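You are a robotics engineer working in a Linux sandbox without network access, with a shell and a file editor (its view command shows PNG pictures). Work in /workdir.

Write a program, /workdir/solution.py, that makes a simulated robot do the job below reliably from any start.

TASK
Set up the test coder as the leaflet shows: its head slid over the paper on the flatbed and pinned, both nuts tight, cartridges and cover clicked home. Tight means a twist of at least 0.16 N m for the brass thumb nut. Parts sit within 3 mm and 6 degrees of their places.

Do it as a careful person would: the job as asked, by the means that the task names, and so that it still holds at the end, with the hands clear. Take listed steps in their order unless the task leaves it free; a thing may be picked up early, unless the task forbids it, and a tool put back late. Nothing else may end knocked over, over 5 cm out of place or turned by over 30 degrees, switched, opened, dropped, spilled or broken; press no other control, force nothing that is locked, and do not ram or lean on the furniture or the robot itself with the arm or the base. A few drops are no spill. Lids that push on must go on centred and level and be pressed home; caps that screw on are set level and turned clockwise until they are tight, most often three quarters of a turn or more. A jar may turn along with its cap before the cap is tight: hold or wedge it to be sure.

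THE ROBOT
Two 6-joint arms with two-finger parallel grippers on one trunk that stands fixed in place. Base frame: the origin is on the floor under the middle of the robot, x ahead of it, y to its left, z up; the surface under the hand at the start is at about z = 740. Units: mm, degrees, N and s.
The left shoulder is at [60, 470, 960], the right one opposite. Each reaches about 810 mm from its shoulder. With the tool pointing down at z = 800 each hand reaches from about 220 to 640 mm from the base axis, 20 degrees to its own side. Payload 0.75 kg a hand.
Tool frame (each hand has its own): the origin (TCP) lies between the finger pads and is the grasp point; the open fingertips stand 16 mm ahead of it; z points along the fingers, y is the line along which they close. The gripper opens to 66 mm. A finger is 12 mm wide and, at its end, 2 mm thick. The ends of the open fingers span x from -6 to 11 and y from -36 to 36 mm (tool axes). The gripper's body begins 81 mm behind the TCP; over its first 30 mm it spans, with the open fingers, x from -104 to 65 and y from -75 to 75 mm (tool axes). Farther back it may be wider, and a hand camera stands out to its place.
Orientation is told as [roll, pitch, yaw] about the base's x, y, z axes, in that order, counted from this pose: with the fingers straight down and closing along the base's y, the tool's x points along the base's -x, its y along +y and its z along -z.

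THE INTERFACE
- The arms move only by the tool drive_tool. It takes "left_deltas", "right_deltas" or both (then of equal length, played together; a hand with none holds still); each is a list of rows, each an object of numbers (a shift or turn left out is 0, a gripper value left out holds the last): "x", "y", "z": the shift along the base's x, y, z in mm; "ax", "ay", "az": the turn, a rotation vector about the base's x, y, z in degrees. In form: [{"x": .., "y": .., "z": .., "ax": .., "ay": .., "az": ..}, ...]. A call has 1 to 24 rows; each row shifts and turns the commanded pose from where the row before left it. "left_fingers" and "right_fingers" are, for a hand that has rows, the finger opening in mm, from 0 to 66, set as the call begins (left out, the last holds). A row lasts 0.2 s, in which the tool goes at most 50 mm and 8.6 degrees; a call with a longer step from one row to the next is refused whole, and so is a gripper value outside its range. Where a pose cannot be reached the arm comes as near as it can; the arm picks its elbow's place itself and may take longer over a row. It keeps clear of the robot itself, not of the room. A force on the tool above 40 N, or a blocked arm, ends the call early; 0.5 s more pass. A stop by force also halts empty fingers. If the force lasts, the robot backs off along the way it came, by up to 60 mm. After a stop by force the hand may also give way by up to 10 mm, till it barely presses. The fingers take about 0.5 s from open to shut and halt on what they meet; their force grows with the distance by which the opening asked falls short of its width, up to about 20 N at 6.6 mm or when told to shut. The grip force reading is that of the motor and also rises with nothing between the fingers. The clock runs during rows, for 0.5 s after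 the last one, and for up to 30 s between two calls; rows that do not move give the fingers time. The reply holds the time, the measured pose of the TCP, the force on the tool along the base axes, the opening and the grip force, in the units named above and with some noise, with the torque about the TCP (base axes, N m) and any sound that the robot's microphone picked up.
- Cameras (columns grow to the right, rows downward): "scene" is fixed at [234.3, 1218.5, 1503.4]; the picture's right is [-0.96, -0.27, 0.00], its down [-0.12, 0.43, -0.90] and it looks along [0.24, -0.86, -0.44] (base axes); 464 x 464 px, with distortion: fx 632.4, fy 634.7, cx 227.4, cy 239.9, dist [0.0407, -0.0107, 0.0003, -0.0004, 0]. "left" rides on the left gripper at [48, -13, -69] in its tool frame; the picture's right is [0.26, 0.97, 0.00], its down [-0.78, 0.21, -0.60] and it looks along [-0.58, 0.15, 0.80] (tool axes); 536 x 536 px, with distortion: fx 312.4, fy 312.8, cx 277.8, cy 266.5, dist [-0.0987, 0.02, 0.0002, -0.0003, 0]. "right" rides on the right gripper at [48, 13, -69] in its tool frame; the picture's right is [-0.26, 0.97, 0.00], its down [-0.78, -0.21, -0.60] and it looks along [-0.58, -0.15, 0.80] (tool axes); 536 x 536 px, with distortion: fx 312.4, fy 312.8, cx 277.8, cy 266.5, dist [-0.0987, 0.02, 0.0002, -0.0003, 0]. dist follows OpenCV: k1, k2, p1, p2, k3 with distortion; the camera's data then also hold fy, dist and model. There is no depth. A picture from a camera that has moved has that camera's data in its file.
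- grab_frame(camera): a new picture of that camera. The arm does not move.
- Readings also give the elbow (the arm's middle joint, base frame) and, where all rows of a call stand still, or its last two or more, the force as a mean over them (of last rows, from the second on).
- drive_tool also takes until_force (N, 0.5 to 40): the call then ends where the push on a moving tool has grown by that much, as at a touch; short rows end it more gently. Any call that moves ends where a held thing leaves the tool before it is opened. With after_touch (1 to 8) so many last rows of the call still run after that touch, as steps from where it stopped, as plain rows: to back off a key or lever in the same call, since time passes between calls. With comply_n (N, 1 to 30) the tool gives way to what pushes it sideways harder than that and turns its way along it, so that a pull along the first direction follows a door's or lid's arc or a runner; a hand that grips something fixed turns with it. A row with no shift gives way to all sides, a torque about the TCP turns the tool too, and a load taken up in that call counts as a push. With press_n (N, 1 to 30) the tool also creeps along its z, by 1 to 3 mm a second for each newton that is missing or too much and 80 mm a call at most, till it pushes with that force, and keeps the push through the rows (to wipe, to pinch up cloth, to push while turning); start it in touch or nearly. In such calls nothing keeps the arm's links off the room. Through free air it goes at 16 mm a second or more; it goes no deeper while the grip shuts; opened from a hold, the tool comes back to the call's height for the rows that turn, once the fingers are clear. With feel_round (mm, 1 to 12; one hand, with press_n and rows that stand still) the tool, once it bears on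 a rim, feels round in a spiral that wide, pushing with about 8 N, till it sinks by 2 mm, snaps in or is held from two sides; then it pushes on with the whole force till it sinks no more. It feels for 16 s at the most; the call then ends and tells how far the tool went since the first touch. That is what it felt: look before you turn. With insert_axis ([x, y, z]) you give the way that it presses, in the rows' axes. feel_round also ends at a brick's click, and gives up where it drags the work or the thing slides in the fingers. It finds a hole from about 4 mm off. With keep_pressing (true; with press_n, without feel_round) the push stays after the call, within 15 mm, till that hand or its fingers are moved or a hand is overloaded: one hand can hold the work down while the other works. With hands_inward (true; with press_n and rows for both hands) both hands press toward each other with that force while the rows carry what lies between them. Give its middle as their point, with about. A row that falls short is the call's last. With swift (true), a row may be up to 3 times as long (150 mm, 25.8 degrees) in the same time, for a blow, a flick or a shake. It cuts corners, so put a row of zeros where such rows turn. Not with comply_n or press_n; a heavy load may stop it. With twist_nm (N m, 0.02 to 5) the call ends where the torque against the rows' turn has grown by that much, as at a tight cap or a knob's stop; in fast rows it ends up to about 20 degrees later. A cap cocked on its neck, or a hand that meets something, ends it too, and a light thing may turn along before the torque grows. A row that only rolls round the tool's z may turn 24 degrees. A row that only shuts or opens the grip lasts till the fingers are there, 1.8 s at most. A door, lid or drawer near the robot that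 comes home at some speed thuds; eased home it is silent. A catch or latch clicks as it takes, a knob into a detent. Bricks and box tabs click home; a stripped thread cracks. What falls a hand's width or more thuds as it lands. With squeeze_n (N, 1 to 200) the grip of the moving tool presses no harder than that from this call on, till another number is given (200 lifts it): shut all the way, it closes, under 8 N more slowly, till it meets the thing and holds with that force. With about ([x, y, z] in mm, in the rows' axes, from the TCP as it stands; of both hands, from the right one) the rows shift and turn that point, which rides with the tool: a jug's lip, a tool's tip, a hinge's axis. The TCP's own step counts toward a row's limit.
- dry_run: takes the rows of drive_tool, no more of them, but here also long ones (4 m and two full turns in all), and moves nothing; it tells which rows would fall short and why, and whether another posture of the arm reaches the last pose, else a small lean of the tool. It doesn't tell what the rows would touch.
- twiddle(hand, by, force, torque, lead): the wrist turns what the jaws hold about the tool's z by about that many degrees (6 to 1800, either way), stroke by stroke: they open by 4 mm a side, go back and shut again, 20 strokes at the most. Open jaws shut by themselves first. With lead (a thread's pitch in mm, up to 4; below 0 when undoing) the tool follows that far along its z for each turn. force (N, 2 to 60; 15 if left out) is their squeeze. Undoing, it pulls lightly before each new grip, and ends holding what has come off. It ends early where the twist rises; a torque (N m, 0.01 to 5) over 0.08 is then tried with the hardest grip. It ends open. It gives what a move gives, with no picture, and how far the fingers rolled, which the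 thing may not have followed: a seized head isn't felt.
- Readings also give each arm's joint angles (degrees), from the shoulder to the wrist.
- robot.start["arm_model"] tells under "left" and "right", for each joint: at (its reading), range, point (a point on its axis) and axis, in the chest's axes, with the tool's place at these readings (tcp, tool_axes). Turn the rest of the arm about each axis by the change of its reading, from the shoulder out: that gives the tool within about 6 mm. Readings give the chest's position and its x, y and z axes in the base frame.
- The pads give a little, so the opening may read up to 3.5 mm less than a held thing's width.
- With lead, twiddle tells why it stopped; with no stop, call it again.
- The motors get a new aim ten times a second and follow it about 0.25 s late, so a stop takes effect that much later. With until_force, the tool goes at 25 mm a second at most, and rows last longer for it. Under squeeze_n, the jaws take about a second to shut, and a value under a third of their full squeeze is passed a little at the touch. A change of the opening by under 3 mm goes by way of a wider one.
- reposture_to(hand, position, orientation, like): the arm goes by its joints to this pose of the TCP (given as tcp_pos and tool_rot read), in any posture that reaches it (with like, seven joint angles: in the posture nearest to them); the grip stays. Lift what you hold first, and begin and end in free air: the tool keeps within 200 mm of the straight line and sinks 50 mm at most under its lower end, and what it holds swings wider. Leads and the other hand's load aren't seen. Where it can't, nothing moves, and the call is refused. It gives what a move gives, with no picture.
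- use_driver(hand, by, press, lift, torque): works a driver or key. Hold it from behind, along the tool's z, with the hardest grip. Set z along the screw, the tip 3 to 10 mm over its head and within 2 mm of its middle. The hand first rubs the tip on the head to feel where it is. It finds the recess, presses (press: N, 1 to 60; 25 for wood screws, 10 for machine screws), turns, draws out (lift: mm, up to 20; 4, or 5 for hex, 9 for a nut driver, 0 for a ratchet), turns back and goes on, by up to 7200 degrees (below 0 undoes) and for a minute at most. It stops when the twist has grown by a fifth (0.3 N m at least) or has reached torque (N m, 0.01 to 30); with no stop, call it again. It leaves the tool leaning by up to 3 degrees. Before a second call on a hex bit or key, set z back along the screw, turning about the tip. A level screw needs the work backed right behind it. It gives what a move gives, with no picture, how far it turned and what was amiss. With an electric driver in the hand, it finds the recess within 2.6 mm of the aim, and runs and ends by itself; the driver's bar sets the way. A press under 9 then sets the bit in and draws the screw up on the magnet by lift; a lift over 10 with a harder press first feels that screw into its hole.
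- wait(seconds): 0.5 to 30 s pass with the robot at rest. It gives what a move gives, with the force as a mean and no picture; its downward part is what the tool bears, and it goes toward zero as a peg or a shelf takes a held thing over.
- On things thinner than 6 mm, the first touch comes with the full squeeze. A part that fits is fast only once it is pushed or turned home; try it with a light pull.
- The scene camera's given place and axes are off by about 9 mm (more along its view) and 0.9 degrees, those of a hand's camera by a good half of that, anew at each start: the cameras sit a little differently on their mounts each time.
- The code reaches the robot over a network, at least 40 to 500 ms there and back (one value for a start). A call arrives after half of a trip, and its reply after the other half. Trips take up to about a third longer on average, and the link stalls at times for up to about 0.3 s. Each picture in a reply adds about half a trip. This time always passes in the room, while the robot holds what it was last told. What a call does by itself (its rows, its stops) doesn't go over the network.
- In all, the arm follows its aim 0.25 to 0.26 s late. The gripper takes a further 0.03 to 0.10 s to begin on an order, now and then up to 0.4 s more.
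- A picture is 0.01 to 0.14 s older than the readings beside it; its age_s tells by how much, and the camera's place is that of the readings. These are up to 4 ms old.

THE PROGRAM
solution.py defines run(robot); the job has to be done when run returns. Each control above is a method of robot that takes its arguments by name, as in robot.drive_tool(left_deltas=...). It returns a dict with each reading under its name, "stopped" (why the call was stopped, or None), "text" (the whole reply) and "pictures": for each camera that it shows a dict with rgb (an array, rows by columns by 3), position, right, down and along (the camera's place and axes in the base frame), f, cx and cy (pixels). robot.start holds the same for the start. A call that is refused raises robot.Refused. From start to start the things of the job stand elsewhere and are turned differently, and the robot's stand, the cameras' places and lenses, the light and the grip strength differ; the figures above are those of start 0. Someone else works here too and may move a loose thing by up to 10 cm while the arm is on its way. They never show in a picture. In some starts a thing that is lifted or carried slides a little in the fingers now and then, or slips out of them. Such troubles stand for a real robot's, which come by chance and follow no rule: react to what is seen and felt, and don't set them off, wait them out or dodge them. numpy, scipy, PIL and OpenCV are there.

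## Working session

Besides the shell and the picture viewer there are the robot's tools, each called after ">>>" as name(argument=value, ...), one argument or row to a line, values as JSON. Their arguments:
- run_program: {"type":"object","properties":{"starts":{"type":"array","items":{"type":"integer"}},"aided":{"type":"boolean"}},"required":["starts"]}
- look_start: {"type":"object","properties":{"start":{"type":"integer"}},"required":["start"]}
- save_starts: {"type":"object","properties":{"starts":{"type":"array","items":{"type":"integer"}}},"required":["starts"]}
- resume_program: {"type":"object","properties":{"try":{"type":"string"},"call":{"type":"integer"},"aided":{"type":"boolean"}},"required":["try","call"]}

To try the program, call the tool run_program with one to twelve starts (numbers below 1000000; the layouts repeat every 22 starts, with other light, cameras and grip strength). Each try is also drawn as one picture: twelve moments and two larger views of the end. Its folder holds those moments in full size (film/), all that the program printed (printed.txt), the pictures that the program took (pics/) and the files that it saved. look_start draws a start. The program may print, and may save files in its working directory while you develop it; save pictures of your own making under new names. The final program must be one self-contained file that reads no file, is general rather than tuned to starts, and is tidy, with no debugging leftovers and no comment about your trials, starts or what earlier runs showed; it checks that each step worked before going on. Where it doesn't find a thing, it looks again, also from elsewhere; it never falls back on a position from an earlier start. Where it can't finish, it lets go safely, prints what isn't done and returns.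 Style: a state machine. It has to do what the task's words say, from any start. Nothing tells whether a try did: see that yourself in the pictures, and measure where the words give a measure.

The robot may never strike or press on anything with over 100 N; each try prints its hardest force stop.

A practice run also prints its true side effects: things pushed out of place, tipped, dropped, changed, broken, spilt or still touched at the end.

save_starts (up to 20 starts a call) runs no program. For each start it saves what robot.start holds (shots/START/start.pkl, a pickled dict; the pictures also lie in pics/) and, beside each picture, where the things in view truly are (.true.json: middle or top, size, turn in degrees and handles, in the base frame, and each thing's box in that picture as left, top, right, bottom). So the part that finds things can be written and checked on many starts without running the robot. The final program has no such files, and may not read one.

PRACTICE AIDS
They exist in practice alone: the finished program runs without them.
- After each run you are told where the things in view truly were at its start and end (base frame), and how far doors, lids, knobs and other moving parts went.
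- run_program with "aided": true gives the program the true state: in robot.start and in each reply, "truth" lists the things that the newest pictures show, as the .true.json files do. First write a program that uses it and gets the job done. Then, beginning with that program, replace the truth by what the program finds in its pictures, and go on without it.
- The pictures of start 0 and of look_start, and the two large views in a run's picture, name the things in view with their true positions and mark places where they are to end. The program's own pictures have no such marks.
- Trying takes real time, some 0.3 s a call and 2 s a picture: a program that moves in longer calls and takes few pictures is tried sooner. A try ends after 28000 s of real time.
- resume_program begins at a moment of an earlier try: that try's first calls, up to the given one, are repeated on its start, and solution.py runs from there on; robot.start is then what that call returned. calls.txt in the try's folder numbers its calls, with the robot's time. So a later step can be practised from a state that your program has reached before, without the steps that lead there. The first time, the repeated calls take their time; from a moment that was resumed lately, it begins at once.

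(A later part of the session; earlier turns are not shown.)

```bash
cd /workdir; for s in 4 26 48 70; do echo "== $s"; awk '/STRANDED/{p=1} /FIT roller/{p=0} p' runs/027_start$s/say.txt | grep -vE "orient|STATE" | cut -c1-170; grep -E "TROUBLE|rough" runs/027_start$s/say.txt | cut -c1-170; done | head -230
```

```text
== 4
[284] STRANDED ('black cartridge', array([192.1, 119.3,  30. ]))
[284] FETCH roller right cost 15.6 0.2 staged width 22 lean 8 [  61.5 -250.2   20. ] 
[286]    sees roller 0.74 0.76 144 [ 0.9 -1.5  0.   0.  -0.  -0.1]
[289]   pick miss3 [0.3 0.4 0.3]  [-0.4  0.7  2.3]
[290]   shut 21.0 of 22
[291]    held  0.70 105 [ 0.4  0.  -0.2  0.   0.  -0.1] foot [ 0.1  0.  -0.6]
[293] REST cost 14.3 [-81.6 134.2  22.9   0.    0.  180. ] lean 8
[298]   set down [ 1.2 -1.3 -0.5]
[300] FETCH roller left cost 13.5 5.7 direct width 22 lean 38 [-80.4 132.8  33.9] 
[303]    sees roller 0.74 0.76 111 [ 0.6 -2.8 -0.1 -0.  -0.  -0.2]
[307]   pick miss3 [ 0.4  0.6 -0.5] tight [-4.8  3.   3.2]
[308]   shut 20.7 of 22
[309]    held  0.71 73 [-0.8 -0.   0.   0.   0.   0. ] foot [-0.1 -0.   0.1]
[311] RAKE cost 7.4 q [  43.9   65.3   36.2  -35.1   31.6 -133.4] axle [ 0.   8.7 99.6]
[314]    sees black cartridge 0.00 0.00 0 [0. 0. 0. 0. 0. 0.]
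[317]   RAKE at [ 0.9  1.3 -0.3] [-9.   9.4  2.4]
[318]   RAKED [-2.5 16.  -0.9] [  9.9 -11.7  -4. ]
[319]    sees black cartridge 0.31 0.74 17 [ 2.6  1.9  0.  -0.   0.  -0.4]
[320]   RAKE at [4.  6.8 1.4] [-9.9  9.1  1.3]
[321]   RAKED [-1.9 18.6 -1.1] [  9.3 -10.8  -4.1]
[322]    sees black cartridge 0.22 0.55 13 [ 5.3 -0.4  0.   0.   0.  -0.1]
[323]   RAKE at [ 2.6  4.7 -0.7] [-7.8  9.1  0.9]
[324]   RAKED [-2.7 17.3 -1.1] [ 8.6 -9.9 -3.7]
[325]    sees black cartridge 0.22 0.53 14 [ 5.4 -1.   0.   0.  -0.  -2.2]
[326]   RAKE at [2.3 4.8 0.4] [-7.6  6.5  2.6]
[327]   RAKED [-1.9 18.  -0.8] [ 7.4 -8.  -3.8]
[328]    sees black cartridge 0.26 0.64 12 [ 4.6  2.9  0.  -0.   0.  -1.4]
[330] TROUBLE the black cartridge is not where it was
[330] REST cost 4.2 [-81.6 134.2  22.9   0.    0.    0. ] lean 38
[335]   set down [-0.2 -0.7 -0.3]
[341] found [('black cartridge', array([207.3, 179.7,  30. ]), np.float64(0.9999994287839611))]
[341] STRANDED None
[341] FETCH roller right cost 1.5 0.8 direct width 22 lean 8 [-81.8 133.5  33.9] 
[344]    sees roller 0.70 0.72 153 [-0.2 -2.2 -0.2 -0.   0.  -0.2]
[347]   pick miss3 [-0.4 -0.1 -0.1]  [-5.7 -9.1  1.7]
[348]   shut 20.7 of 22
[349]    held  0.70 108 [-0.7  0.   0.9 -0.  -0.   0.1] foot [-0.8  0.   1. ]
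[57] TROUBLE the paper guide is not where it was
[330] TROUBLE the black cartridge is not where it was
[409] FETCH black cartridge left cost 14.9 4.9 rough width 20.0 lean 42 [207.3 179.7  30. ] [  1.7  -9.8 -41.4   5.3   0.2  35.5   0.1   0.2]
== 26
[258] STRANDED ('black cartridge', array([192.3, 119.1,  29.8]))
[258] FETCH roller right cost 15.5 0.2 staged width 22 lean 8 [  61.5 -250.2   20. ] 
[260]    sees roller 0.73 0.75 159 [ 1.2  0.2 -0.1 -0.1 -0.  -0. ]
[263]   pick miss3 [-1.  -1.1 -0.8]  [-2.1  0.2  2.8]
[264]   shut 20.7 of 22
[265]    held  0.68 110 [-1.2 -0.  -0.9 -0.   0.  -0. ] foot [-0.1 -0.  -0.3]
[267] REST cost 14.2 [-82.  133.3  22.9   0.    0.  160. ] lean 8
[271]   set down [ 1.9 -0.7  0.4]
[273] FETCH roller left cost 13.4 5.7 direct width 22 lean 38 [-80.2 132.7  33.9] 
[276]    sees roller 0.78 0.80 118 [-0.7 -0.9 -0.1 -0.   0.   0.1]
[280]   pick miss3 [ 1.3  0.3 -0.4] tight [-4.7  4.1  2.5]
[281]   shut 20.8 of 22
[282]    held  0.55 82 [-1.1 -0.1  0.1  0.   0.   0. ] foot [-0.3 -0.1  0.1]
[284] RAKE cost 7.2 q [  43.8   65.9   34.9  -34.5   32.1 -134.1] axle [ 0.   8.7 99.6]
[287]    sees black cartridge 0.00 0.00 0 [0. 0. 0. 0. 0. 0.]
[290]   RAKE at [-2.5  3.4 -5.2] [-9.1  9.5  2.4]
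[291]   RAKED [-0.9 15.7 -1.7] [ 10.3 -11.   -4.7]
[292]    sees black cartridge 0.32 0.75 19 [ 3.6  2.9 -0.  -0.  -0.   1.2]
[293]   RAKE at [4.1 3.8 6.2] [-8.9  9.4  1.9]
[294]   RAKED [-2.6 17.5 -1.3] [ 7.5 -8.6 -3.8]
[295]    sees black cartridge 0.29 0.69 18 [ 3.2  1.2  0.  -0.   0.  -0.2]
[296]   RAKE at [2.5 5.7 0.4] [-8.7  8.7  1.1]
[297]   RAKED [-2.7 17.1 -1.2] [ 7.2 -8.7 -4.8]
[298]    sees black cartridge 0.17 0.39 18 [ 1.7 -1.   0.  -0.  -0.  -5.4]
[299]   RAKE at [3.9 6.2 1.4] [-8.3  7.8  1.8]
[300]   RAKED [-2.3 17.7 -1.3] [ 8.7 -8.5 -3.5]
[301]    sees black cartridge 0.13 0.31 20 [ 1.4  0.5  0.  -0.   0.   2.6]
[303] TROUBLE the black cartridge is not where it was
[303] REST cost 4.3 [-56.  133.3  22.9   0.    0.  120. ] lean 38
[309]   set down [ 0.3 -1.   0.5]
[315] found [('black cartridge', array([200.8, 184. ,  30. ]), np.float64(0.9999999885215628))]
[315] STRANDED None
[315] FETCH roller right cost 1.5 0.8 direct width 22 lean 8 [-55.9 132.3  33.9] 
[319]    sees roller 0.73 0.74 157 [-0.8 -1.3 -0.2  0.  -0.  -1.4]
[322]   pick miss3 [-0.7 -0.2 -0. ]  [-6.  -9.7  2.2]
[323]   shut 20.8 of 22
[324]    held  0.61 113 [ 0.6 -0.   0.1  0.   0.  -0. ] foot [-0.1 -0.   0. ]
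[303] TROUBLE the black cartridge is not where it was
[361] TROUBLE the lock pin is not where it was
[493] FETCH black cartridge left cost 16.3 6.3 rough width 20.0 lean 39 [200.8 184.   30. ] [-13.9 -12.9 -37.6   2.    3.5  19.6   0.1   0. ]
== 48
[304] STRANDED ('black cartridge', array([192.3, 119.1,  29.9]))
[304] FETCH roller right cost 15.5 0.2 staged width 22 lean 8 [  61.5 -250.2   20. ] 
[306]    sees roller 0.80 0.82 141 [ 1.1 -0.5  0.1 -0.  -0.   0. ]
[309]   pick miss3 [-1.5  1.2 -1.8]  [-1.6 -0.8  1.5]
[310]   shut 20.6 of 22
[311]    held  0.69 88 [ 1.4 -0.4 -2.5 -0.  -0.  -0. ] foot [ 0.4 -0.4 -0.6]
[313] REST cost 14.2 [-81.8 133.5  22.9   0.    0.  160. ] lean 8
[318]   set down [1.6 0.  0.2]
[320] FETCH roller left cost 13.4 5.7 direct width 22 lean 38 [-80.3 133.5  33.9] 
[323]    sees roller 0.76 0.78 112 [-1.8  1.1 -0.1 -0.   0.   0.1]
[327]   pick miss3 [ 1.   0.5 -0.6] tight [-6.8  5.   3.4]
[328]   shut 20.5 of 22
[329]    held  0.56 66 [-1.  -0.   0.2  0.   0.   0. ] foot [ 0.  -0.   0.2]
[331] RAKE cost 7.3 q [  43.8   65.6   35.5  -34.8   32.  -133.7] axle [ 0.   8.7 99.6]
[334]    sees black cartridge 0.00 0.00 0 [0. 0. 0. 0. 0. 0.]
[337]   RAKE at [ 0.5  0.5 -1.8] [ 2.8 -2.4  1. ]
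[338]   RAKED [-2.8 15.6 -1.2] [ 11.  -10.6  -4.1]
[339]    sees black cartridge 0.15 0.51 4 [ 2.   1.6 -0.  -0.   0.  -0.8]
[340]   RAKE at [2.5 3.4 4.3] [-9.1  9.   1.2]
[341]   RAKED [-2.  19.5 -1.2] [ 9.5 -9.8 -2.8]
[342]    sees black cartridge 0.14 0.49 4 [ 3.   1.6 -0.  -0.   0.  -1. ]
[343]   RAKE at [2.5 5.5 0.6] [-8.3  7.8  1.5]
[344]   RAKED [-2.5 16.8 -0.9] [ 8.7 -9.2 -3.8]
[345]    sees black cartridge 0.14 0.43 5 [ 2.2  1.2 -0.  -0.   0.  -0.8]
[346]   RAKE at [1.9 6.4 0.6] [-7.5  7.4  1.5]
[347]   RAKED [-3.2 16.1 -0.9] [ 8.2 -7.9 -3.6]
[348]    sees black cartridge 0.14 0.38 9 [ 2.3 -0.1  0.   0.   0.  -0.1]
[350] TROUBLE the black cartridge is not where it was
[350] REST cost 4.3 [-55.8 133.5  22.9   0.    0.  120. ] lean 38
[356]   set down [ 0.5  0.2 -0.2]
[362] found [('black cartridge', array([205.5, 185.9,  30. ]), np.float64(0.9999997952286851))]
[362] STRANDED None
[362] FETCH roller right cost 1.5 0.8 direct width 22 lean 8 [-55.4 133.7  33.9] 
[366]    sees roller 0.81 0.82 144 [ 2.3  0.7 -0.1  0.  -0.  -1.2]
[369]   pick miss3 [-0.3 -1.4 -3. ]  [2.  5.6 4.1]
[370]   shut 20.6 of 22
[371]    held  0.81 96 [ 0.9 -0.3 -3.6 -0.  -0.   0. ] foot [-0.4 -0.3 -0.8]
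[88] TROUBLE the thumb nut is not where it was
[350] TROUBLE the black cartridge is not where it was
[440] FETCH black cartridge left cost 15.0 5.0 rough width 20.0 lean 41 [205.5 185.9  30. ] [-11.5 -11.3 -39.8   2.9   1.8  27.5   0.1   0.1]
== 70
[254] STRANDED ('black cartridge', array([192. , 119.4,  30. ]))
[254] FETCH roller right cost 15.6 0.2 staged width 22 lean 8 [  61.5 -250.2   20. ] 
[256]    sees roller 0.75 0.77 156 [ 1.   0.7  0.1 -0.  -0.  -0. ]
[259]   pick miss3 [-0.6  0.  -0.4]  [0.8 0.  3.4]
[260]   shut 21.1 of 22
[261]    held  0.67 94 [ 0.3  0.1 -1.1 -0.   0.   0. ] foot [ 0.3  0.1 -0.8]
[263] REST cost 14.2 [-81.7 134.9  22.9   0.    0.  180. ] lean 8
[268]   set down [ 0.3 -0.4 -0.6]
[270] FETCH roller left cost 13.5 5.7 direct width 22 lean 38 [-81.4 134.5  33.9] 
[273]    sees roller 0.71 0.74 112 [ 1.4 -0.  -0.1 -0.   0.  -0.2]
[277]   pick miss3 [-0.7  0.4  0.4] tight [-4.2  3.5  2.5]
[278]   shut 20.9 of 22
[279]    held  0.68 71 [-0.1 -0.1  0.7  0.   0.   0. ] foot [-0.  -0.1  0.2]
[281] RAKE cost 7.9 q [  43.9   65.1   36.7  -35.3   31.4 -133.2] axle [ 0.   8.7 99.6]
[284]    sees black cartridge 0.00 0.00 0 [0. 0. 0. 0. 0. 0.]
[287]   RAKE at [ 0.3 -0.2 -0.7] [-6.7  7.1  2.2]
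[288]   RAKED [-5.9 12.8  0.5] [  8.8 -11.2  -2.6]
[289]    sees black cartridge 0.25 0.61 14 [ 1.6 -1.1  0.   0.   0.  -0. ]
[290]   RAKE at [ 5.   9.5 -1.6] [-8.5  9.   1.2]
[291]   RAKED [-1.4 20.2 -0.5] [ 10.4 -10.6  -3.2]
[292]    sees black cartridge 0.17 0.41 14 [ 4.9 -0.3  0.   0.   0.  -1.3]
[293]   RAKE at [1.7 3.5 0.6] [-8.3  8.1  1.5]
[294]   RAKED [-2.2 16.9 -0. ] [ 8.  -8.6 -3. ]
[295]    sees black cartridge 0.16 0.37 17 [ 0.4  0.4 -0.  -0.   0.   3.9]
[296]   RAKE at [ 1.8  5.8 -1.2] [-8.1  7.2  1.2]
[297]   RAKED [-2.1 17.2 -0.2] [ 7.4 -8.9 -4.6]
[298]    sees black cartridge 0.25 0.62 12 [ 3.8  2.8  0.   0.  -0.  -2.4]
[300] TROUBLE the black cartridge is not where it was
[300] REST cost 4.0 [-81.7 134.9  22.9   0.    0.    0. ] lean 38
[305]   set down [ 1.  -0.8 -0.3]
[311] found [('black cartridge', array([206.6, 178.3,  29.9]), np.float64(0.9999996491586444))]
[311] STRANDED None
[311] FETCH roller right cost 1.5 0.8 direct width 22 lean 8 [-80.8 134.1  33.9] 
[314]    sees roller 0.74 0.75 157 [ 0.1 -2.5 -0.2 -0.  -0.  -0.2]
[317]   pick miss3 [-1.2 -2.  -1.3]  [-2.4 -4.5  1.8]
[318]   shut 21.1 of 22
[319]    held  0.73 96 [ 1.7  0.1 -0.7  0.  -0.   0. ] foot [-0.3  0.1  0.4]
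[320]     REPLY ['stopped in row 7 (right hand): the held thing left the tool; the commanded pose is now the measured one']
[320] TROUBLE the roller is not where it was
[335]    tumbled [ 30.3 195.2  31.9] None
[335]    tumbled [ 15.3 195.2  54.9] ('0.37 0.38 148', array([  45.3,  205. ,   60.5,   59.3, -130.4,   66.1]))
[335]    tumbled [-79.7 155.2  31.9] ('0.76 0.77 435', array([ -90.3,  129.2,   33.3, -127.1,    0.5, -125.3]))
[335]    tumbled [  5.3 190.2  68.9] ('0.35 0.36 218', array([ 13.9, 201.6,  49.8, -27. , -33.1,  70.3]))
[335] found late [('roller', array([-79.3, 129.4,  33.2]), np.float64(0.9997450751252034))]
[335] FETCH roller right cost 1.9 1.1 direct width 22 lean 9 [-79.3 129.4  33.2] 
[338]    sees roller 0.77 0.79 141 [ 0.  -1.6  0.2 -0.  -0.  -0.1]
[342]   pick miss3 [1.8 0.7 1.4] tight [-4.6 -6.4  2.3]
[343]   pick miss4 [ 0.2 -1.3 -1.6] [4.2 6.4 0.3]
[344]   shut 20.9 of 22
[345]    held  0.64 87 [-1.7  0.1 -1.5 -0.   0.  -0. ] foot [-0.1  0.1 -0.1]
[300] TROUBLE the black cartridge is not where it was
[320] TROUBLE the roller is not where it was
[407] TROUBLE the roller does not go in
[423] TROUBLE the roller is not where it was
[487] FETCH black cartridge left cost 16.0 6.0 rough width 20.0 lean 41 [206.6 178.3  29.9] [ -1.6  -6.7 -41.   11.2   1.2  35.6  -0.3   0.1]
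```

```bash
cd /workdir; wc -l src/*.py; ls runs | tail -8
```

```text
   263 src/p10_hand.py
   313 src/p11_handling.py
   353 src/p12_job.py
   211 src/p1_geometry.py
   201 src/p2_vision.py
    64 src/p3_gripper.py
    71 src/p4_things.py
   309 src/p5_arm.py
    89 src/p6_sight.py
   162 src/p7_parts.py
   411 src/p8_plan.py
   263 src/p9_find.py
  2710 total
026_start73
026_start74
026_start75
026_start76
027_start26
027_start4
027_start48
027_start70
```

```bash
cd /workdir; cat src/p12_*.py
```

```text
from p11_handling import *  # local
# ---------------------------------------------------------------------------------------------
# The job, as a state machine. Each state is a method that returns the next state.
# ---------------------------------------------------------------------------------------------

REGRASP_COST, ROUGH_COST, STRANDED, HOPELESS = 3.0, 4.0, 12.0, 34.0
MOST_TROUBLES, MOST_RESTINGS, MOST_SLIDES, MOST_RAKINGS = 8, 8, 10, 3
WITHIN_REACH = np.array([(170.0, 780.0), (-720.0, 740.0)])
HEAD_GRIPS = (((RAIL_X, 0, 116), EX, 40, 0.5), ((HOLDER_X, 31, 60), EX, 49), ((HOLDER_X, -31, 60), EX, 49),
              ((HOLDER_X, RING_Y, 60), EX, 29))
HEAD_GRASPS = [grasp for grip in HEAD_GRIPS for grasp in grasps_round(*grip) if grasp.pose[2, 2] < -0.3]


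def cells_of(area, pitch):
    """Points just above the table or the flatbed, all over an area."""
    cells = grid(*(np.arange(low, high + 1, pitch) for low, high in area), [12])
    return cells + np.outer(ground(cells), EZ)


class Job:
    def __init__(self, robot):
        self.robot, self.scene = robot, Scene()
        self.hands = [Handler(robot, name, self.scene) for name in ("left", "right")]
        self.hands[0].other, self.hands[1].other = self.hands[::-1]
        self.seat, self.part, self.move = None, None, NO_MOVE
        self.is_direct, self.stance = False, None
        self.lost_at = None
        self.stranded, self.rakings_left = None, MOST_RAKINGS
        self.unchecked = [seat for seat in SEATS if seat.is_on_head]
        self.tried = []
        self.troubles, self.restings, self.slides = (collections.Counter() for _ in range(3))

    def run(self):
        state = self.survey
        while state is not None:
            say('STATE', state.__name__, 'cpu %.0f' % time.process_time())  # dev
            try:
                state = state()
            except (Trouble, self.robot.Refused) as trouble:
                say('TROUBLE', trouble)  # dev
                state = self.after(trouble, state)

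    def after(self, trouble, state):
        """The state that follows a trouble."""
        if isinstance(trouble, Missing):
            self.scene.parts.remove(trouble.part)
            self.lost_at = trouble.place
        self.troubles[self.seat] += 1
        if self.troubles[self.seat] <= MOST_TROUBLES and state != self.survey:
            return self.recover
        print("Giving up:", trouble)
        return self.report if state == self.give_up else self.give_up

    def survey(self):
        """Finds the coder, calibrates both arms against it and finds the loose parts."""
        scene, left = self.scene, self.hands[0]
        views = {hand: [hand.view_of(self.robot.start["pictures"][hand.name])] for hand in self.hands}
        for hand in self.hands:
            hand.find_own_mount(views[hand])
        if not left.find_coder(views[left][0]):
            for posture in left.outlooks(330)[::7]:
                left.travel(posture, OPEN)
                if left.find_coder(left.snap()):
                    break
            else:
                raise Trouble("the coder is not to be seen")
        scene.is_found = True
        left.other.calibration.place(left.calibration.base)
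        area = WITHIN_REACH + left.calibration.base[:2, 3:]
        cells = cells_of(area + ((70, -40), (80, -60)), 33)
        need = np.full(len(cells), 2.0)
        for hand in self.hands:
            for view in itertools.islice(hand.look_round(cells, need), 6):
                views[hand].append(view)
                if scene.leaflet is None and len(views[hand]) > 3:
                    leaflet, match = find_leaflet(views[hand], scene.coder())
                    scene.leaflet = leaflet if match > 0.6 else None
            hand.set_fingers(24)
            views[hand].append(hand.look())
            hand.find_own_mount(views[hand])
            for view in views[hand]:
                view.pose = hand.calibration.tool(view.q) @ hand.calibration.mount
            hand.table_tone[:] = table_tone(views[hand], cells - 11 * EZ, scene.coder().solids + scene.solids())
        views = views[left] + views[left.other]
        scene.table = table_extent(views, scene, area)
        scene.parts.append(Part(ROLLER, ROLLER_IN_RACK))
        find_parts(views, scene, scene.table)
        say('table', scene.table.ravel(), 'leaflet', None if scene.leaflet is None else to_vector(scene.leaflet), [(p.kind.name, p.middle) for p in scene.parts])  # dev
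        return self.choose

    def open_seats(self):
        parts = [self.scene.part_in(seat) for seat in SEATS]
        return [seat for seat, part in zip(SEATS, parts) if part is None or part.needs_turning]

    def choose(self):
        """Goes on with the first of the leaflet's steps that is not done."""
        scene = self.scene
        if not self.open_seats():
            return self.inspect
        self.seat = self.open_seats()[0]
        if self.lost_at is not None:
            return self.search
        for nut in scene.loose(NUT) if self.seat.kind is NUT and scene.part_in(self.seat) is None else ():
            if np.linalg.norm(difference(nut.pose, self.seat.pose) * (1, 1, 0.3, 0.2, 0.2, 0)) < 5:
                nut.seat, nut.pose = self.seat, self.seat.pose
        if scene.part_in(self.seat) is not None:
            return self.tighten
        if self.restings[self.seat] + self.troubles[self.seat] >= MOST_RESTINGS - 2:
            self.stranded = None
        elif self.seat.kind is ROLLER and self.rakings_left and self.stranded is None:
            return self.size_up
        if self.seat.kind is PIN and abs(scene.head_y) > 1:
            return self.look_ahead if self.unchecked else self.slide
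        return self.fetch if scene.loose(self.seat.kind) else self.search

    def search(self):
        """Looks for a missing part: where it was lost first, then all over the table."""
        scene, count = self.scene, len(self.scene.parts)
        areas = [(scene.table, 33, 300), (scene.table, 33, 230)]
        if self.lost_at is not None:
            near = np.clip(self.lost_at[:2, None] + (-140, 140), scene.table[:, :1], scene.table[:, 1:])
            areas.insert(0, (near, 16, 220))
        self.lost_at = None

        def is_over():
            return len(scene.parts) > count and (scene.loose(self.seat.kind) or scene.part_in(self.seat))

        for area, pitch, height in areas:
            cells, views = cells_of(area, pitch), []
            need = np.full(len(cells), 2.5)
            for hand in sorted(self.hands, key=lambda each: each.side * apply(inverse(each.calibration.base), cells).mean(0)[1]):
                for view in itertools.islice(hand.look_round(cells, need, height), 6):
                    views.append(view)
                    if len(views) > 1:
                        find_parts(views[-4:], scene, area, witnesses=2)
                    if is_over():
                        say('found', [(p.kind.name, p.middle, p.pose[2, 2]) for p in scene.parts[count:]])  # dev
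                        return self.choose
            find_parts(views, scene, area)
            if not is_over():
                find_lodged(views, scene, self.seat)
            if not is_over():
                find_tumbled(views, scene, self.seat.kind, area)
            if is_over():
                say('found late', [(p.kind.name, p.middle, p.pose[2, 2]) for p in scene.parts[count:]])  # dev
                return self.choose
        self.troubles[self.seat] += MOST_TROUBLES // 2
        raise Trouble("the " + self.seat.name + " is not to be found")

    def moves_onward(self, hand, part, grasps):
        """For each grasp, the move that seats a part; or the move that rakes with it, while another lies stranded."""
        scene = self.scene.with_head_at(0) if abs(self.scene.head_y) > 1 and self.seat.is_on_head else self.scene
        if self.stranded is not None:
            return rake_moves(hand, scene, self.stranded, grasps)
        return seat_moves(hand, scene.obstacles(part), scene.place_of(self.seat), self.seat, grasps)

    def ways_to_seat(self, part):
        moves = [move for hand in self.hands for move in self.moves_onward(hand, part, part.kind.grasps)]
        if cheapest(moves).cost == np.inf:
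            raise Trouble("there is no way to fit the " + self.seat.name)
        return [move for move in moves if move.cost < np.inf]

    def ways_to_take(self, part, scene):
        """The moves that can take a part: true grasps, or else one rough grasp. What failed before costs more."""
        obstacles = scene.obstacles(part)
        moves = [move for hand in self.hands for move in pick_moves(hand, obstacles, part.kind, part.pose, part.kind.grasps)]
        moves = [move for move in moves if move.cost < np.inf]
        for move, tool in itertools.product(moves, self.tried):
            move.cost += 2.0 * (np.linalg.norm(difference(move.tool, tool) * (0.5, 0.5, 0.5, 1, 1, 1)) < 15)
        if cheapest(moves).cost > 2 * ROUGH_COST:
            rough = cheapest([rough_move(hand, obstacles, part, len(self.tried)) for hand in self.hands])
            if rough.cost + ROUGH_COST < min(cheapest(moves).cost, HOPELESS):
                return [rough]
        return moves

    def best_way_to_take(self, part, may_fit):
        """The cost of a part up to its seat, whether it gets there without a rest, and the move to take it with."""
        moves, onward = self.ways_to_take(part, self.scene), self.ways_to_seat(part)
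        detour = REGRASP_COST * (1 + self.restings[self.seat])
        if not moves or moves[0].grasp.is_rough:
            return cheapest(moves).cost + ROUGH_COST + 2 * detour, False, cheapest(moves)
        then = {(way.hand, way.grasp): way.cost for way in onward if may_fit}
        options = [(move.cost + then.get((move.hand, move.grasp), np.inf), True, move) for move in moves]
        if min(option[0] for option in options) > cheapest(onward).cost + cheapest(moves).cost + detour:
            relay = Relay(self.scene, self.scene.lasting_obstacles(part), part.kind, onward)
            for margin in (5, np.inf):
                for move in sorted(moves, key=lambda move: move.cost)[:70]:
                    if move.cost + detour + relay.then.min() < min(option[0] for option in options):
                        options.append((move.cost + detour + relay.estimate(move.hand, move.grasp, margin), False, move))
                if min(option[0] for option in options) < np.inf:
                    break
        return min(options, key=lambda option: option[0])

    def size_up(self):
        """While the roller is still loose, looks for a part that no hand can take but the roller can rake in."""
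        def is_stranded(part):
            return (all(cheapest(self.ways_to_take(part, each)).cost > STRANDED for each in (scene.with_head_at(0), scene))
                    and any(cheapest(rake_moves(hand, scene, part, ROLLER.grasps)).cost < np.inf for hand in self.hands))

        scene = self.scene
        parts = [part for kind in (BLACK, BLUE, RED, COVER, EYE) for part in scene.loose(kind)]
        self.stranded = next(filter(is_stranded, parts), None)
        self.rakings_left = 0 if self.stranded is None else self.rakings_left - 1
        say('STRANDED', self.stranded and (self.stranded.kind.name, self.stranded.middle))  # dev
        return self.choose

    def rake(self):
        """Draws the stranded part into reach with the held roller."""
        part, self.stranded, self.is_direct = self.stranded, None, False
        say('RAKE cost %.1f' % self.move.cost, 'q', self.move.hand.joints(self.move.tool), 'axle', self.move.place[:3, 1] * 100)  # dev
        self.move.hand.rake(part, self.move)
        return self.rest

    def look_ahead(self):
        """Before the head is slid, moves out a part that it would then put out of reach."""
        scene, self.seat = self.scene, self.unchecked[0]
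        for part in scene.loose(self.seat.kind) if self.restings[self.seat] + self.troubles[self.seat] < 3 else ():
            later = cheapest(self.ways_to_take(part, scene.with_head_at(0))).cost
            if later > 10 and cheapest(self.ways_to_take(part, scene)).cost < later - 2:
                return self.fetch
        self.unchecked.pop(0)
        return self.choose

    def fetch(self):
        """Takes up a part for the seat at hand."""
        may_fit = not self.seat.is_on_head or abs(self.scene.head_y) <= 1 or not self.scene.loose(PIN)
        for attempt in range(4):
            (cost, self.is_direct, self.move), self.part = min(
                ((self.best_way_to_take(part, may_fit), part) for part in self.scene.loose(self.seat.kind)),
                key=lambda option: option[0][0])
            if cost == np.inf or self.restings[self.seat] > MOST_RESTINGS:
                self.troubles[self.seat] += MOST_TROUBLES // 2
                raise Missing(self.part, self.part.middle, "cannot be taken where it seems to lie")
            say('FETCH', self.seat.kind.name, self.move.hand.name, 'cost %.1f %.1f' % (cost, self.move.cost), 'rough' if self.move.grasp.is_rough else 'direct' if self.is_direct else 'staged', 'width', self.move.grasp.width, 'lean %.0f' % angle_between(self.move.tool[:3, 2], -EZ), self.part.middle, getattr(self.move, 'trial', ''))  # dev
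            self.tried.append(self.move.tool)
            goal = self.move.hand.line_up(self.part, self.move)
            if goal is not None:
                self.stance = self.part.kind.resting(self.part.pose[:3, :3]) if self.move.grasp.is_rough else None
                self.move.hand.pick(self.part, self.move, goal)
                return self.carry
            self.tried.pop()
        raise Trouble("the " + self.seat.name + " does not lie as it seemed to")

    def carry(self):
        """Decides where the held part goes: to its seat, or to a place where it can be taken anew."""
        hand = self.part.holder
        for grasp in (hand.grasp(), hand.grip) if self.is_direct else ():
            (self.move,) = self.moves_onward(hand, self.part, [grasp])
            if self.move.cost < np.inf:
                return self.fit if self.stranded is None else self.rake
        return self.rest

    def resting_move(self, hand, onward):
        for stance in [None] if self.stance is None else [self.stance, raised(self.stance, 4)]:
            relay = Relay(self.scene, self.scene.lasting_obstacles(), hand.part.kind, onward, stance)
            move = cheapest([relay.best_move(hand, grasp) for grasp in (hand.grasp(), hand.grip)])
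            if move.cost < np.inf:
                return move
        raise Trouble("there is nowhere to set the " + hand.part.kind.name + " down")

    def rest(self):
        """Sets the held part down."""
        hand = self.part.holder
        self.move = self.resting_move(hand, self.ways_to_seat(self.part))
        say('REST cost %.1f' % self.move.cost, to_vector(self.move.place), 'lean %.0f' % angle_between(self.move.tool[:3, 2], -EZ))  # dev
        self.restings[self.seat] += 1
        hand.set_down(self.move)
        return self.choose

    def fit(self):
        """Seats the held part. Should that fail, it is set down and taken anew."""
        say('FIT', self.seat.kind.name, 'cost %.1f' % self.move.cost, 'lean %.0f' % angle_between(self.move.tool[:3, 2], -EZ), 'q', self.move.hand.joints(self.move.tool))  # dev
        hand, self.is_direct = self.move.hand, False
        hand.fit(self.seat, self.move.place)
        self.tried.clear()
        if self.seat.clicks:
            hand.withdraw()
        elif not self.part.needs_turning:
            hand.check_seated(self.part)
        return self.choose

    def tighten(self):
        nut = self.scene.part_in(self.seat)
        hand = min(self.hands, key=lambda each: np.linalg.norm(apply(each.tool, TIP) - nut.middle))
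        if np.linalg.norm((apply(hand.tool, TIP) - nut.middle) * (1, 1, 0.2)) > 15 or angle_between(hand.tool[:3, 2], -EZ) > 10:
            move = cheapest(self.ways_to_seat(nut))
            hand, hand.width = move.hand, move.grasp.width
            hand.travel(hand.joints(raised(move.tool, HOVER)), OPEN)
        hand.tighten(nut)
        nut.needs_turning = False
        return self.choose

    def slide(self):
        """Slides the head toward its place over the paper, as far as one grip allows."""
        scene, start = self.scene, self.scene.head_y
        self.slides[self.seat] += 1
        for share in (1, 0.6, 0.35) if self.slides[self.seat] <= MOST_SLIDES else ():
            target = start * (1 - share)
            move = cheapest([head_move(hand, scene, target, grasp) for hand in self.hands for grasp in HEAD_GRASPS])
            if move.cost < (7 if share == 1 else np.inf):
                say('SLIDE', move.hand.name, 'cost %.1f' % move.cost, 'to', target, 'width', move.grasp.width, 'lean %.0f' % angle_between(move.tool[:3, 2], -EZ))  # dev
                move.hand.slide_head(move, target)
                return self.choose
        self.troubles[self.seat] += MOST_TROUBLES
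        raise Trouble("the head cannot be slid over the paper")

    def recover(self):
        """Gets the hands into free air after a trouble."""
        for hand in self.hands:
            if not hand.is_parked:
                if hand.part is None:
                    hand.set_fingers(hand.opening + LET_GO)
                if apply(hand.tool, TIP)[2] < CARRIAGE_TOP + HOVER:
                    hand.withdraw()
                if self.seat.kind is PIN:
                    hand.measure_head(hand.look(with_head=False))
        return self.choose if all(hand.part is None for hand in self.hands) else self.carry

    def inspect(self):
        """Looks the finished coder over; a part that has left its seat is looked for and fitted again."""
        scene, hand = self.scene, min(self.hands, key=lambda each: each.is_parked)
        parts = [part for part in scene.parts if part.kind in (ROLLER, PIN, COVER, EYE)]
        tops = np.array([apply(part.pose, (part.kind.height + 3) * EZ) for part in parts])
        views = list(itertools.islice(hand.look_round(tops, np.full(len(tops), 2.0), 260), 2))
        for part in parts:
            fit, excess = fit_seated(views, part.seat, part.pose, scene.coder().solids + scene.solids(part))
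            say('  INSPECT', part.kind.name, '%.2f %.0f excess %.1f' % (fit.share, fit.expected, excess))  # dev
            if fit.share < 0.3 and fit.expected > 40:
                raise Missing(part, part.middle)
        return self.finish

    def finish(self):
        for hand in self.hands:
            hand.park()
        return self.report

    def give_up(self):
        """Sets down what is held and takes the hands away."""
        for hand in self.hands:
            if hand.part is not None:
                hand.set_down(self.resting_move(hand, [Move(0.0, hand, grasp=hand.grip)]))
            elif not hand.is_parked and self.scene.is_found:
                hand.set_fingers(hand.opening + LET_GO)
                hand.withdraw()
        return self.finish() if self.scene.is_found else self.report

    def report(self):
        undone = [seat.name for seat in self.open_seats()] + ["head over the paper"] * int(abs(self.scene.head_y) > 3)
        print("Not done: " + ", ".join(undone) if undone else "The coder is set up.")


def run(robot):
    Job(robot).run()
```

```bash
cd /workdir; cat src/p11_*.py
```

```text
from p10_hand import *  # local
# ---------------------------------------------------------------------------------------------
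# Taking, setting down and fitting parts.
# ---------------------------------------------------------------------------------------------


SLANT, SLANT_REACH = 4.5, 2.3
STROKE, SEATING_TWIST, HELD_PULL = 300.0, 0.1, 8.0
NUT_TWISTS = (0.27, 0.25, 0.23, 0.21)  # readings to reach, try by try; the wrist's friction adds 0.05 to the twist
DIAGONALS = unit([(0.8, 1, 0), (-0.8, -1, 0), (-0.8, 1, 0), (0.8, -1, 0)])
SPIRAL = np.array([turn(52 * k * EZ)[:, 0] * (0.6 + 0.16 * k) * (k < 17) for k in range(1, 18)])


class Missing(Trouble):
    """A part is not where it was thought to be."""

    def __init__(self, part, place, complaint="is not where it was"):
        super().__init__("the " + part.kind.name + " " + complaint)
        self.part, self.place = part, place


class Handler(Hand):
    def __init__(self, robot, name, scene):
        super().__init__(robot, name, scene)
        self.width = 0.0

    def grasp(self):
        return Grasp(inverse(self.part.pose), self.width, is_rough=self.grip.is_rough)

    def send(self, *rows, **options):
        """Plays the rows, and then makes sure that a held part is still between the fingers."""
        is_played = super().send(*rows, **options)
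        if self.part is not None and self.opening < max(self.width - 7, self.width / 3):
            part, self.part = self.part, None
            raise Missing(part, apply(self.tool, part.middle))
        return is_played

    def room_at(self, tool, opening, part):
        q = self.joints(tool)
        return self.scene.obstacles(part).room(self, q[None], opening, None, FINE)[0] if np.isfinite(q).all() else -np.inf

    def line_up(self, part, move):
        """Goes over a part and looks at it. Gives the corrected grasp pose, or None if the move no longer fits."""
        before = part.pose
        self.travel(self.joints(shifted(move.tool, move.way)), move.opening)
        if not self.sees(self.look(), part):
            raise Missing(part, part.middle)
        goal = part.pose @ inverse(before) @ move.tool
        needed = min(0.5, self.room_at(move.tool, move.opening, part) - 0.7)
        is_near = np.linalg.norm(apply(goal, PINCH) - apply(move.tool, PINCH)) < 7 and angle_between(goal[:3, 1], move.tool[:3, 1]) < 12
        return goal if is_near and self.room_at(goal, move.opening, part) > needed else None

    def pick(self, part, move, goal):
        """Comes down round a part, shuts the fingers on it and lifts it."""
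        is_tight = min(self.room_at(goal, move.opening, part), (move.opening - move.grasp.width) / 4) < 2.6
        self.glide(shifted(goal, 0.3 * move.way))
        self.glide(shifted(goal, (0.17 if is_tight else 0.1) * move.way), 5.0)
        if is_tight:
            self.glide(shifted(goal, 0.07 * move.way), 2.0)
        self.glide(goal, 3.0, free=False)
        say('  pick miss3', self.miss(goal), 'tight' * bool(is_tight), self.force)  # dev
        if self.miss(goal)[2] > 1.0:
            self.glide(goal, 2.0, free=False)
            say('  pick miss4', self.miss(goal), self.force)  # dev
        off = (inverse(goal) @ self.tool @ np.r_[PINCH, 1])[:3] - PINCH
        self.set_fingers(0)
        width = move.grasp.width
        say('  shut', round(self.opening, 1), 'of', width)  # dev
        if not width - 6 < self.opening < width + (12 if move.grasp.is_rough else 4):
            self.set_fingers(move.opening)
            self.leave(move.way)
            raise Trouble("the " + part.kind.name + " did not come between the fingers")
        self.part, self.grip, self.width, self.held_share, part.holder = part, move.grasp, width, 0.0, self
        part.pose = shifted(inverse(move.grasp.pose), -off * (1, 0, 1))
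        if not move.grasp.is_rough:
            self.fit_held(self.snap())
        if move.grasp.is_rough or part.is_lodged:
            self.leave(HOVER * EZ if part.is_lodged else move.way)
        else:
            self.withdraw()
        part.is_lodged = False
        self.look()

    def over(self, place, height):
        """The tool pose that holds the part this far above a place."""
        return raised(place, height) @ inverse(self.part.pose)

    def offset(self, place):
        """Where the held part's foot is, from a place."""
        return (self.tool @ self.part.pose)[:3, 3] - place[:3, 3]

    def let_go(self, T):
        part, self.part = self.part, None
        part.pose, part.holder = T, None
        self.set_fingers(max(self.opening, self.width) + LET_GO)

    def set_down(self, move):
        self.travel(self.joints(self.over(move.place, 30)))
        self.look()
        self.glide(self.over(move.place, 6))
        self.glide(self.over(move.place, -1), 2.5, free=False)
        say('  set down', self.offset(move.place))  # dev
        spot = (self.tool @ self.part.pose @ np.r_[self.part.kind.middle, 1])[:3]
        rest = self.part.kind.resting(move.place[:3, :3])
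        self.let_go(shifted(rest, (*spot[:2], ground(apply(move.place, self.part.kind.middle)))))
        self.withdraw()

    def height(self, place):
        return self.offset(place)[2]

    def bear_down(self, depth, force, sideways=np.zeros((1, 3))):
        """Lowers the held part, then keeps that force on it while it goes along the sideways shifts."""
        down = np.outer((0.4, 0.8, 1, 1), depth * -EZ if np.isscalar(depth) else depth)
        forces = force * np.r_[0, 0, 0.5, np.ones(1 + len(sideways))]
        self.rub(self.part.pose[:3, 3], np.vstack([down, down[-1] + sideways]), forces)

    def come_down(self, place, lead):
        """Brings the held part to just above where it would touch, with a last look on the way."""
        self.glide(self.over(place, lead + 10), 5.0)
        self.look()
        self.glide(self.over(place, lead + 5.5), 4.0)
        self.glide(self.over(place, lead + 3), 3.0)

    def enter(self, place, lead, way=None):
        """Feels for the opening with the held part and tells whether its foot went in.

        It goes round in a spiral, or it leans one way and slides that way until its lower edge catches.
        """
        start = place if way is None else displaced(place, np.r_[-SLANT_REACH * way, SLANT * np.cross(EZ, way)])
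        self.come_down(start, lead)
        miss = self.offset(start) - lead * EZ  # dev
        self.bear_down((lead - 0.7) * EZ - self.offset(start), 3.0,
                       SPIRAL if way is None else np.outer(np.linspace(0.8, 2 * SLANT_REACH + 1.5, 7), way))
        say('  TRY', self.part.kind.name, way, 'miss', miss, 'slid', self.offset(place) - lead * EZ, self.force[2])  # dev
        for _ in range(3):
            if self.is_blocked or self.height(place) < lead - 4.5:
                break
            self.bear_down(self.offset(place) * (-0.5, -0.5, 0) - 2.5 * EZ, 2.5)
            say('    pushed', self.offset(place) - lead * EZ, self.force[2])  # dev
        return self.height(place) < lead - (4.5 if self.is_blocked else 3.0)

    def lift_off(self, place, height):
        self.glide(raised(self.tool, height - self.height(place)), 5.0, free=False)

    def press_home(self, place, clicks):
        """Presses the entered part down to its place and tells whether it got there."""
        if self.height(place) > 7:
            self.glide(self.over(place, 3), 3.0, free=False)
        for attempt, force in enumerate((6, 10, 14, 18, 22) if clicks else (4, 5, 7, 9, 12)):
            is_high = self.height(place) > (5 if clicks or attempt == 0 else 0)
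            self.bear_down(np.clip(self.height(place) + 0.5, 0, 4), force, SPIRAL if is_high else np.zeros((1, 3)))
            say('  PRESS', force, self.offset(place), self.force[2], self.has_clicked)  # dev
            if self.has_clicked if clicks else self.height(place) < 1.2 and self.is_blocked:
                return True
        return False

    def fit(self, seat, place):
        """Puts the held part into its seat and lets go of it; a nut is only started on its thread."""
        self.travel(self.joints(self.over(place, seat.lead + 15)))
        self.look()
        self.has_clicked = False
        for way in (None, *DIAGONALS[:2], None, *DIAGONALS[2:], None):
            if (self.start_thread(place, seat.lead) if seat.kind is NUT
                    else self.enter(place, seat.lead, way) and self.press_home(place, seat.clicks)):
                self.part.seat = seat
                self.ease()
                self.let_go(place)
                return
            self.lift_off(place, seat.lead + 15)
        raise Trouble("the " + seat.name + " does not go in")

    def unwind(self):
        """Rolls the wrist back to where a stroke begins."""
        self.roll(-STROKE / 2 - self.side * self.q[5])

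    def start_thread(self, place, lead):
        """Sets the nut on its stud, turns it and tells whether the thread holds against a light pull."""
        self.unwind()
        place = place @ spin(turn_of(inverse(place) @ self.tool @ self.part.pose)[2])
        self.come_down(place, lead)
        self.bear_down((lead - 0.7) * EZ - self.offset(place), 3.0, 0.7 * SPIRAL)
        for _ in range(4):
            if self.is_blocked or self.height(place) < 0:
                break
            self.bear_down(1.2, 3.0)
        say('  NUT on', self.offset(place), self.force)  # dev
        if self.height(place) > lead + 4:
            return False
        self.roll(STROKE)
        height = self.height(place)
        say('  NUT turned', self.offset(place), self.force)  # dev
        self.glide(raised(self.tool, 6), 2.0, free=False)
        say('  NUT pulled', self.offset(place), self.force)  # dev
        return self.height(place) < height + 2 or self.force[2] < -HELD_PULL

    def come_round(self, place, height):
        """Brings the open fingers round a nut with the wrist rolled back, their tips this high over its foot."""
        def goal(above):
            upright = turn_onto(self.tool[:3, 2], -EZ) @ self.tool[:3, :3]
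            return pose(place[:3, 3] + (TIP[2] + height + above) * EZ, upright)

        self.set_fingers(self.width + 16)
        self.glide(goal(12), 5.0, rest=0)
        self.unwind()
        self.look()
        self.glide(goal(4), 4.0)
        self.glide(goal(0), 3.0)
        say('  regrip', self.miss(goal(0), PINCH * EZ), self.force)  # dev
        if not self.settle(goal(0), 1.3, PINCH * EZ):
            raise Trouble("the hand does not come round the nut")

    def nip_up(self):
        """Turns a seated nut on in small steps. Gives the twist that was reached twice."""
        start, twists = apply(self.tool, TIP), [0.0]
        for _ in range(12):
            self.roll(3)
            twists = sorted(twists + [self.twist])
            if twists[-2] > NUT_TWISTS[0] or np.linalg.norm(apply(self.tool, TIP) - start) > 4:
                break
        say('  NIP', np.round(100 * np.array(twists)), apply(self.tool, TIP) - start)  # dev
        return twists[-2]

    def tighten(self, nut):
        """Turns a started nut stroke by stroke until it is seated, and then until it withstands the twist."""
        turned, tries = STROKE, 0
        for _ in range(16):
            self.come_round(nut.pose, max(7.5, 12 - turned / 360))
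            self.set_fingers(0)
            if abs(self.opening - self.width) > 6:
                raise Missing(nut, nut.middle, "is not between the fingers")
            before = self.q[5]
            is_free = self.roll(STROKE, ROW_ROLL if turned < 1700 else 12.0, twist_nm=SEATING_TWIST)
            turned += abs(self.q[5] - before)
            say('  STROKE', round(turned), apply(self.tool, TIP[2] * EZ) - nut.pose[:3, 3], 'twist %.2f' % self.twist, round(self.opening, 1), str(self.reply['stopped'])[:60])  # dev
            is_seated = not is_free and self.opening > self.width - 6
            if is_seated and self.nip_up() > NUT_TWISTS[min(tries, len(NUT_TWISTS) - 1)]:
                self.set_fingers(self.width + 16)
                self.withdraw()
                return
            tries += is_seated
        raise Trouble("the nut does not come tight")

    def check_seated(self, part):
        """Looks whether a part that was let go lies home; if it is stuck higher, it counts as loose again."""
        seat, views = part.seat, []
        for _ in range(2):
            self.withdraw()
            views.append(self.look())
            fit, excess = fit_seated(views, seat, part.pose, self.scene.coder().solids + self.screens(part))
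            say('  SEATED %.2f %.0f excess %.1f' % (fit.share, fit.expected, excess))  # dev
            if fit.share > 0.55 and excess < 2.3:
                return
        if fit.share < 0.35 and fit.expected > 40:
            raise Missing(part, part.middle)
        if excess > 2.3:
            part.pose, part.seat, part.is_lodged = fit.pose, None, True
            raise Trouble("the " + seat.name + " is not home")

    def rake(self, part, move):
        """Draws a part along with the upright roller, in strokes that are each aimed anew at its middle."""
        def holding(shift):
            return shifted(behind(part, move.way, move.place[None, :3, :3])[0], shift) @ inverse(self.part.pose)

        self.travel(self.joints(holding(RAKE_HOVER * EZ)))
        is_seen = self.sees(self.look(), part)
        self.glide(holding(RAKE_HOVER * EZ), 5.0)
        self.glide(holding(15 * EZ), 8.0)
        for _ in range(RAKE_STROKES):
            self.glide(holding(0), 3.0)
            say('  RAKE at', self.miss(holding(0), apply(self.part.pose, RAKE_TIP)), self.force)  # dev
            start = holding(RAKE_GAP * move.way)
            self.glide(holding((RAKE_GAP + RAKE_STROKE) * move.way), 3.0)
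            way = self.miss(start, apply(self.part.pose, RAKE_TIP))
            say('  RAKED', way, self.force)  # dev
            part.pose = shifted(part.pose, max(0, way @ move.way) * move.way)
            is_seen = self.sees(self.look(), part)
        self.glide(holding(0), 3.0)
        self.leave(RAKE_HOVER * EZ)
        if not is_seen:
            raise Missing(part, part.middle)

    def measure_head(self, view):
        """Finds how far along its rail the head stands."""
        scene = self.scene
        fit = fit_shape([view], scene.head, pose((0, scene.head_y, 0)), (0.3, 10, 0.3, 0.1, 0.1, 0.1), (16, 10, 6, 4, 3, 2),
                        pose((HOLDER_X, scene.head_y, HOLDER_TOP)), scene.frame.solids + self.screens())
        say('   head %.2f %.0f' % (fit.share, fit.expected), to_vector(fit.pose))  # dev
        if fit.share > 0.5 and fit.expected > 30:
            scene.head_y = fit.pose[1, 3]
        return fit.share > 0.5 and fit.expected > 30

    def slide_head(self, move, target):
        """Grips the head and slides it along its rail."""
        scene, start = self.scene, self.scene.head_y
        self.travel(self.joints(shifted(move.tool, move.way)), move.opening)
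        self.measure_head(self.look())
        goal = shifted(move.tool, (scene.head_y - start) * EY)
        self.glide(shifted(goal, 0.2 * move.way))
        self.glide(goal, 4.0, free=False)
        self.set_fingers(0)
        say('  shut', round(self.opening, 1), 'of', move.grasp.width, self.miss(goal))  # dev
        gripped_at, lead = self.tool[1, 3] - scene.head_y, 0.0
        for _ in range(6):
            way = target - scene.head_y
            if abs(way) < 0.5:
                break
            self.glide(shifted(goal, (target - start + lead * np.sign(way)) * EY), 8.0 if abs(way) > 8 else 1.0, free=False)
            scene.head_y = self.tool[1, 3] - gripped_at
            lead += (target - scene.head_y) * np.sign(way)
            say('  slid', round(scene.head_y, 2), 'lead', round(lead, 1), self.force, self.reply.get('sound'), self.reply['stopped'])  # dev
        self.set_fingers(move.opening)
        self.withdraw()
        self.measure_head(self.look(with_head=False))
```

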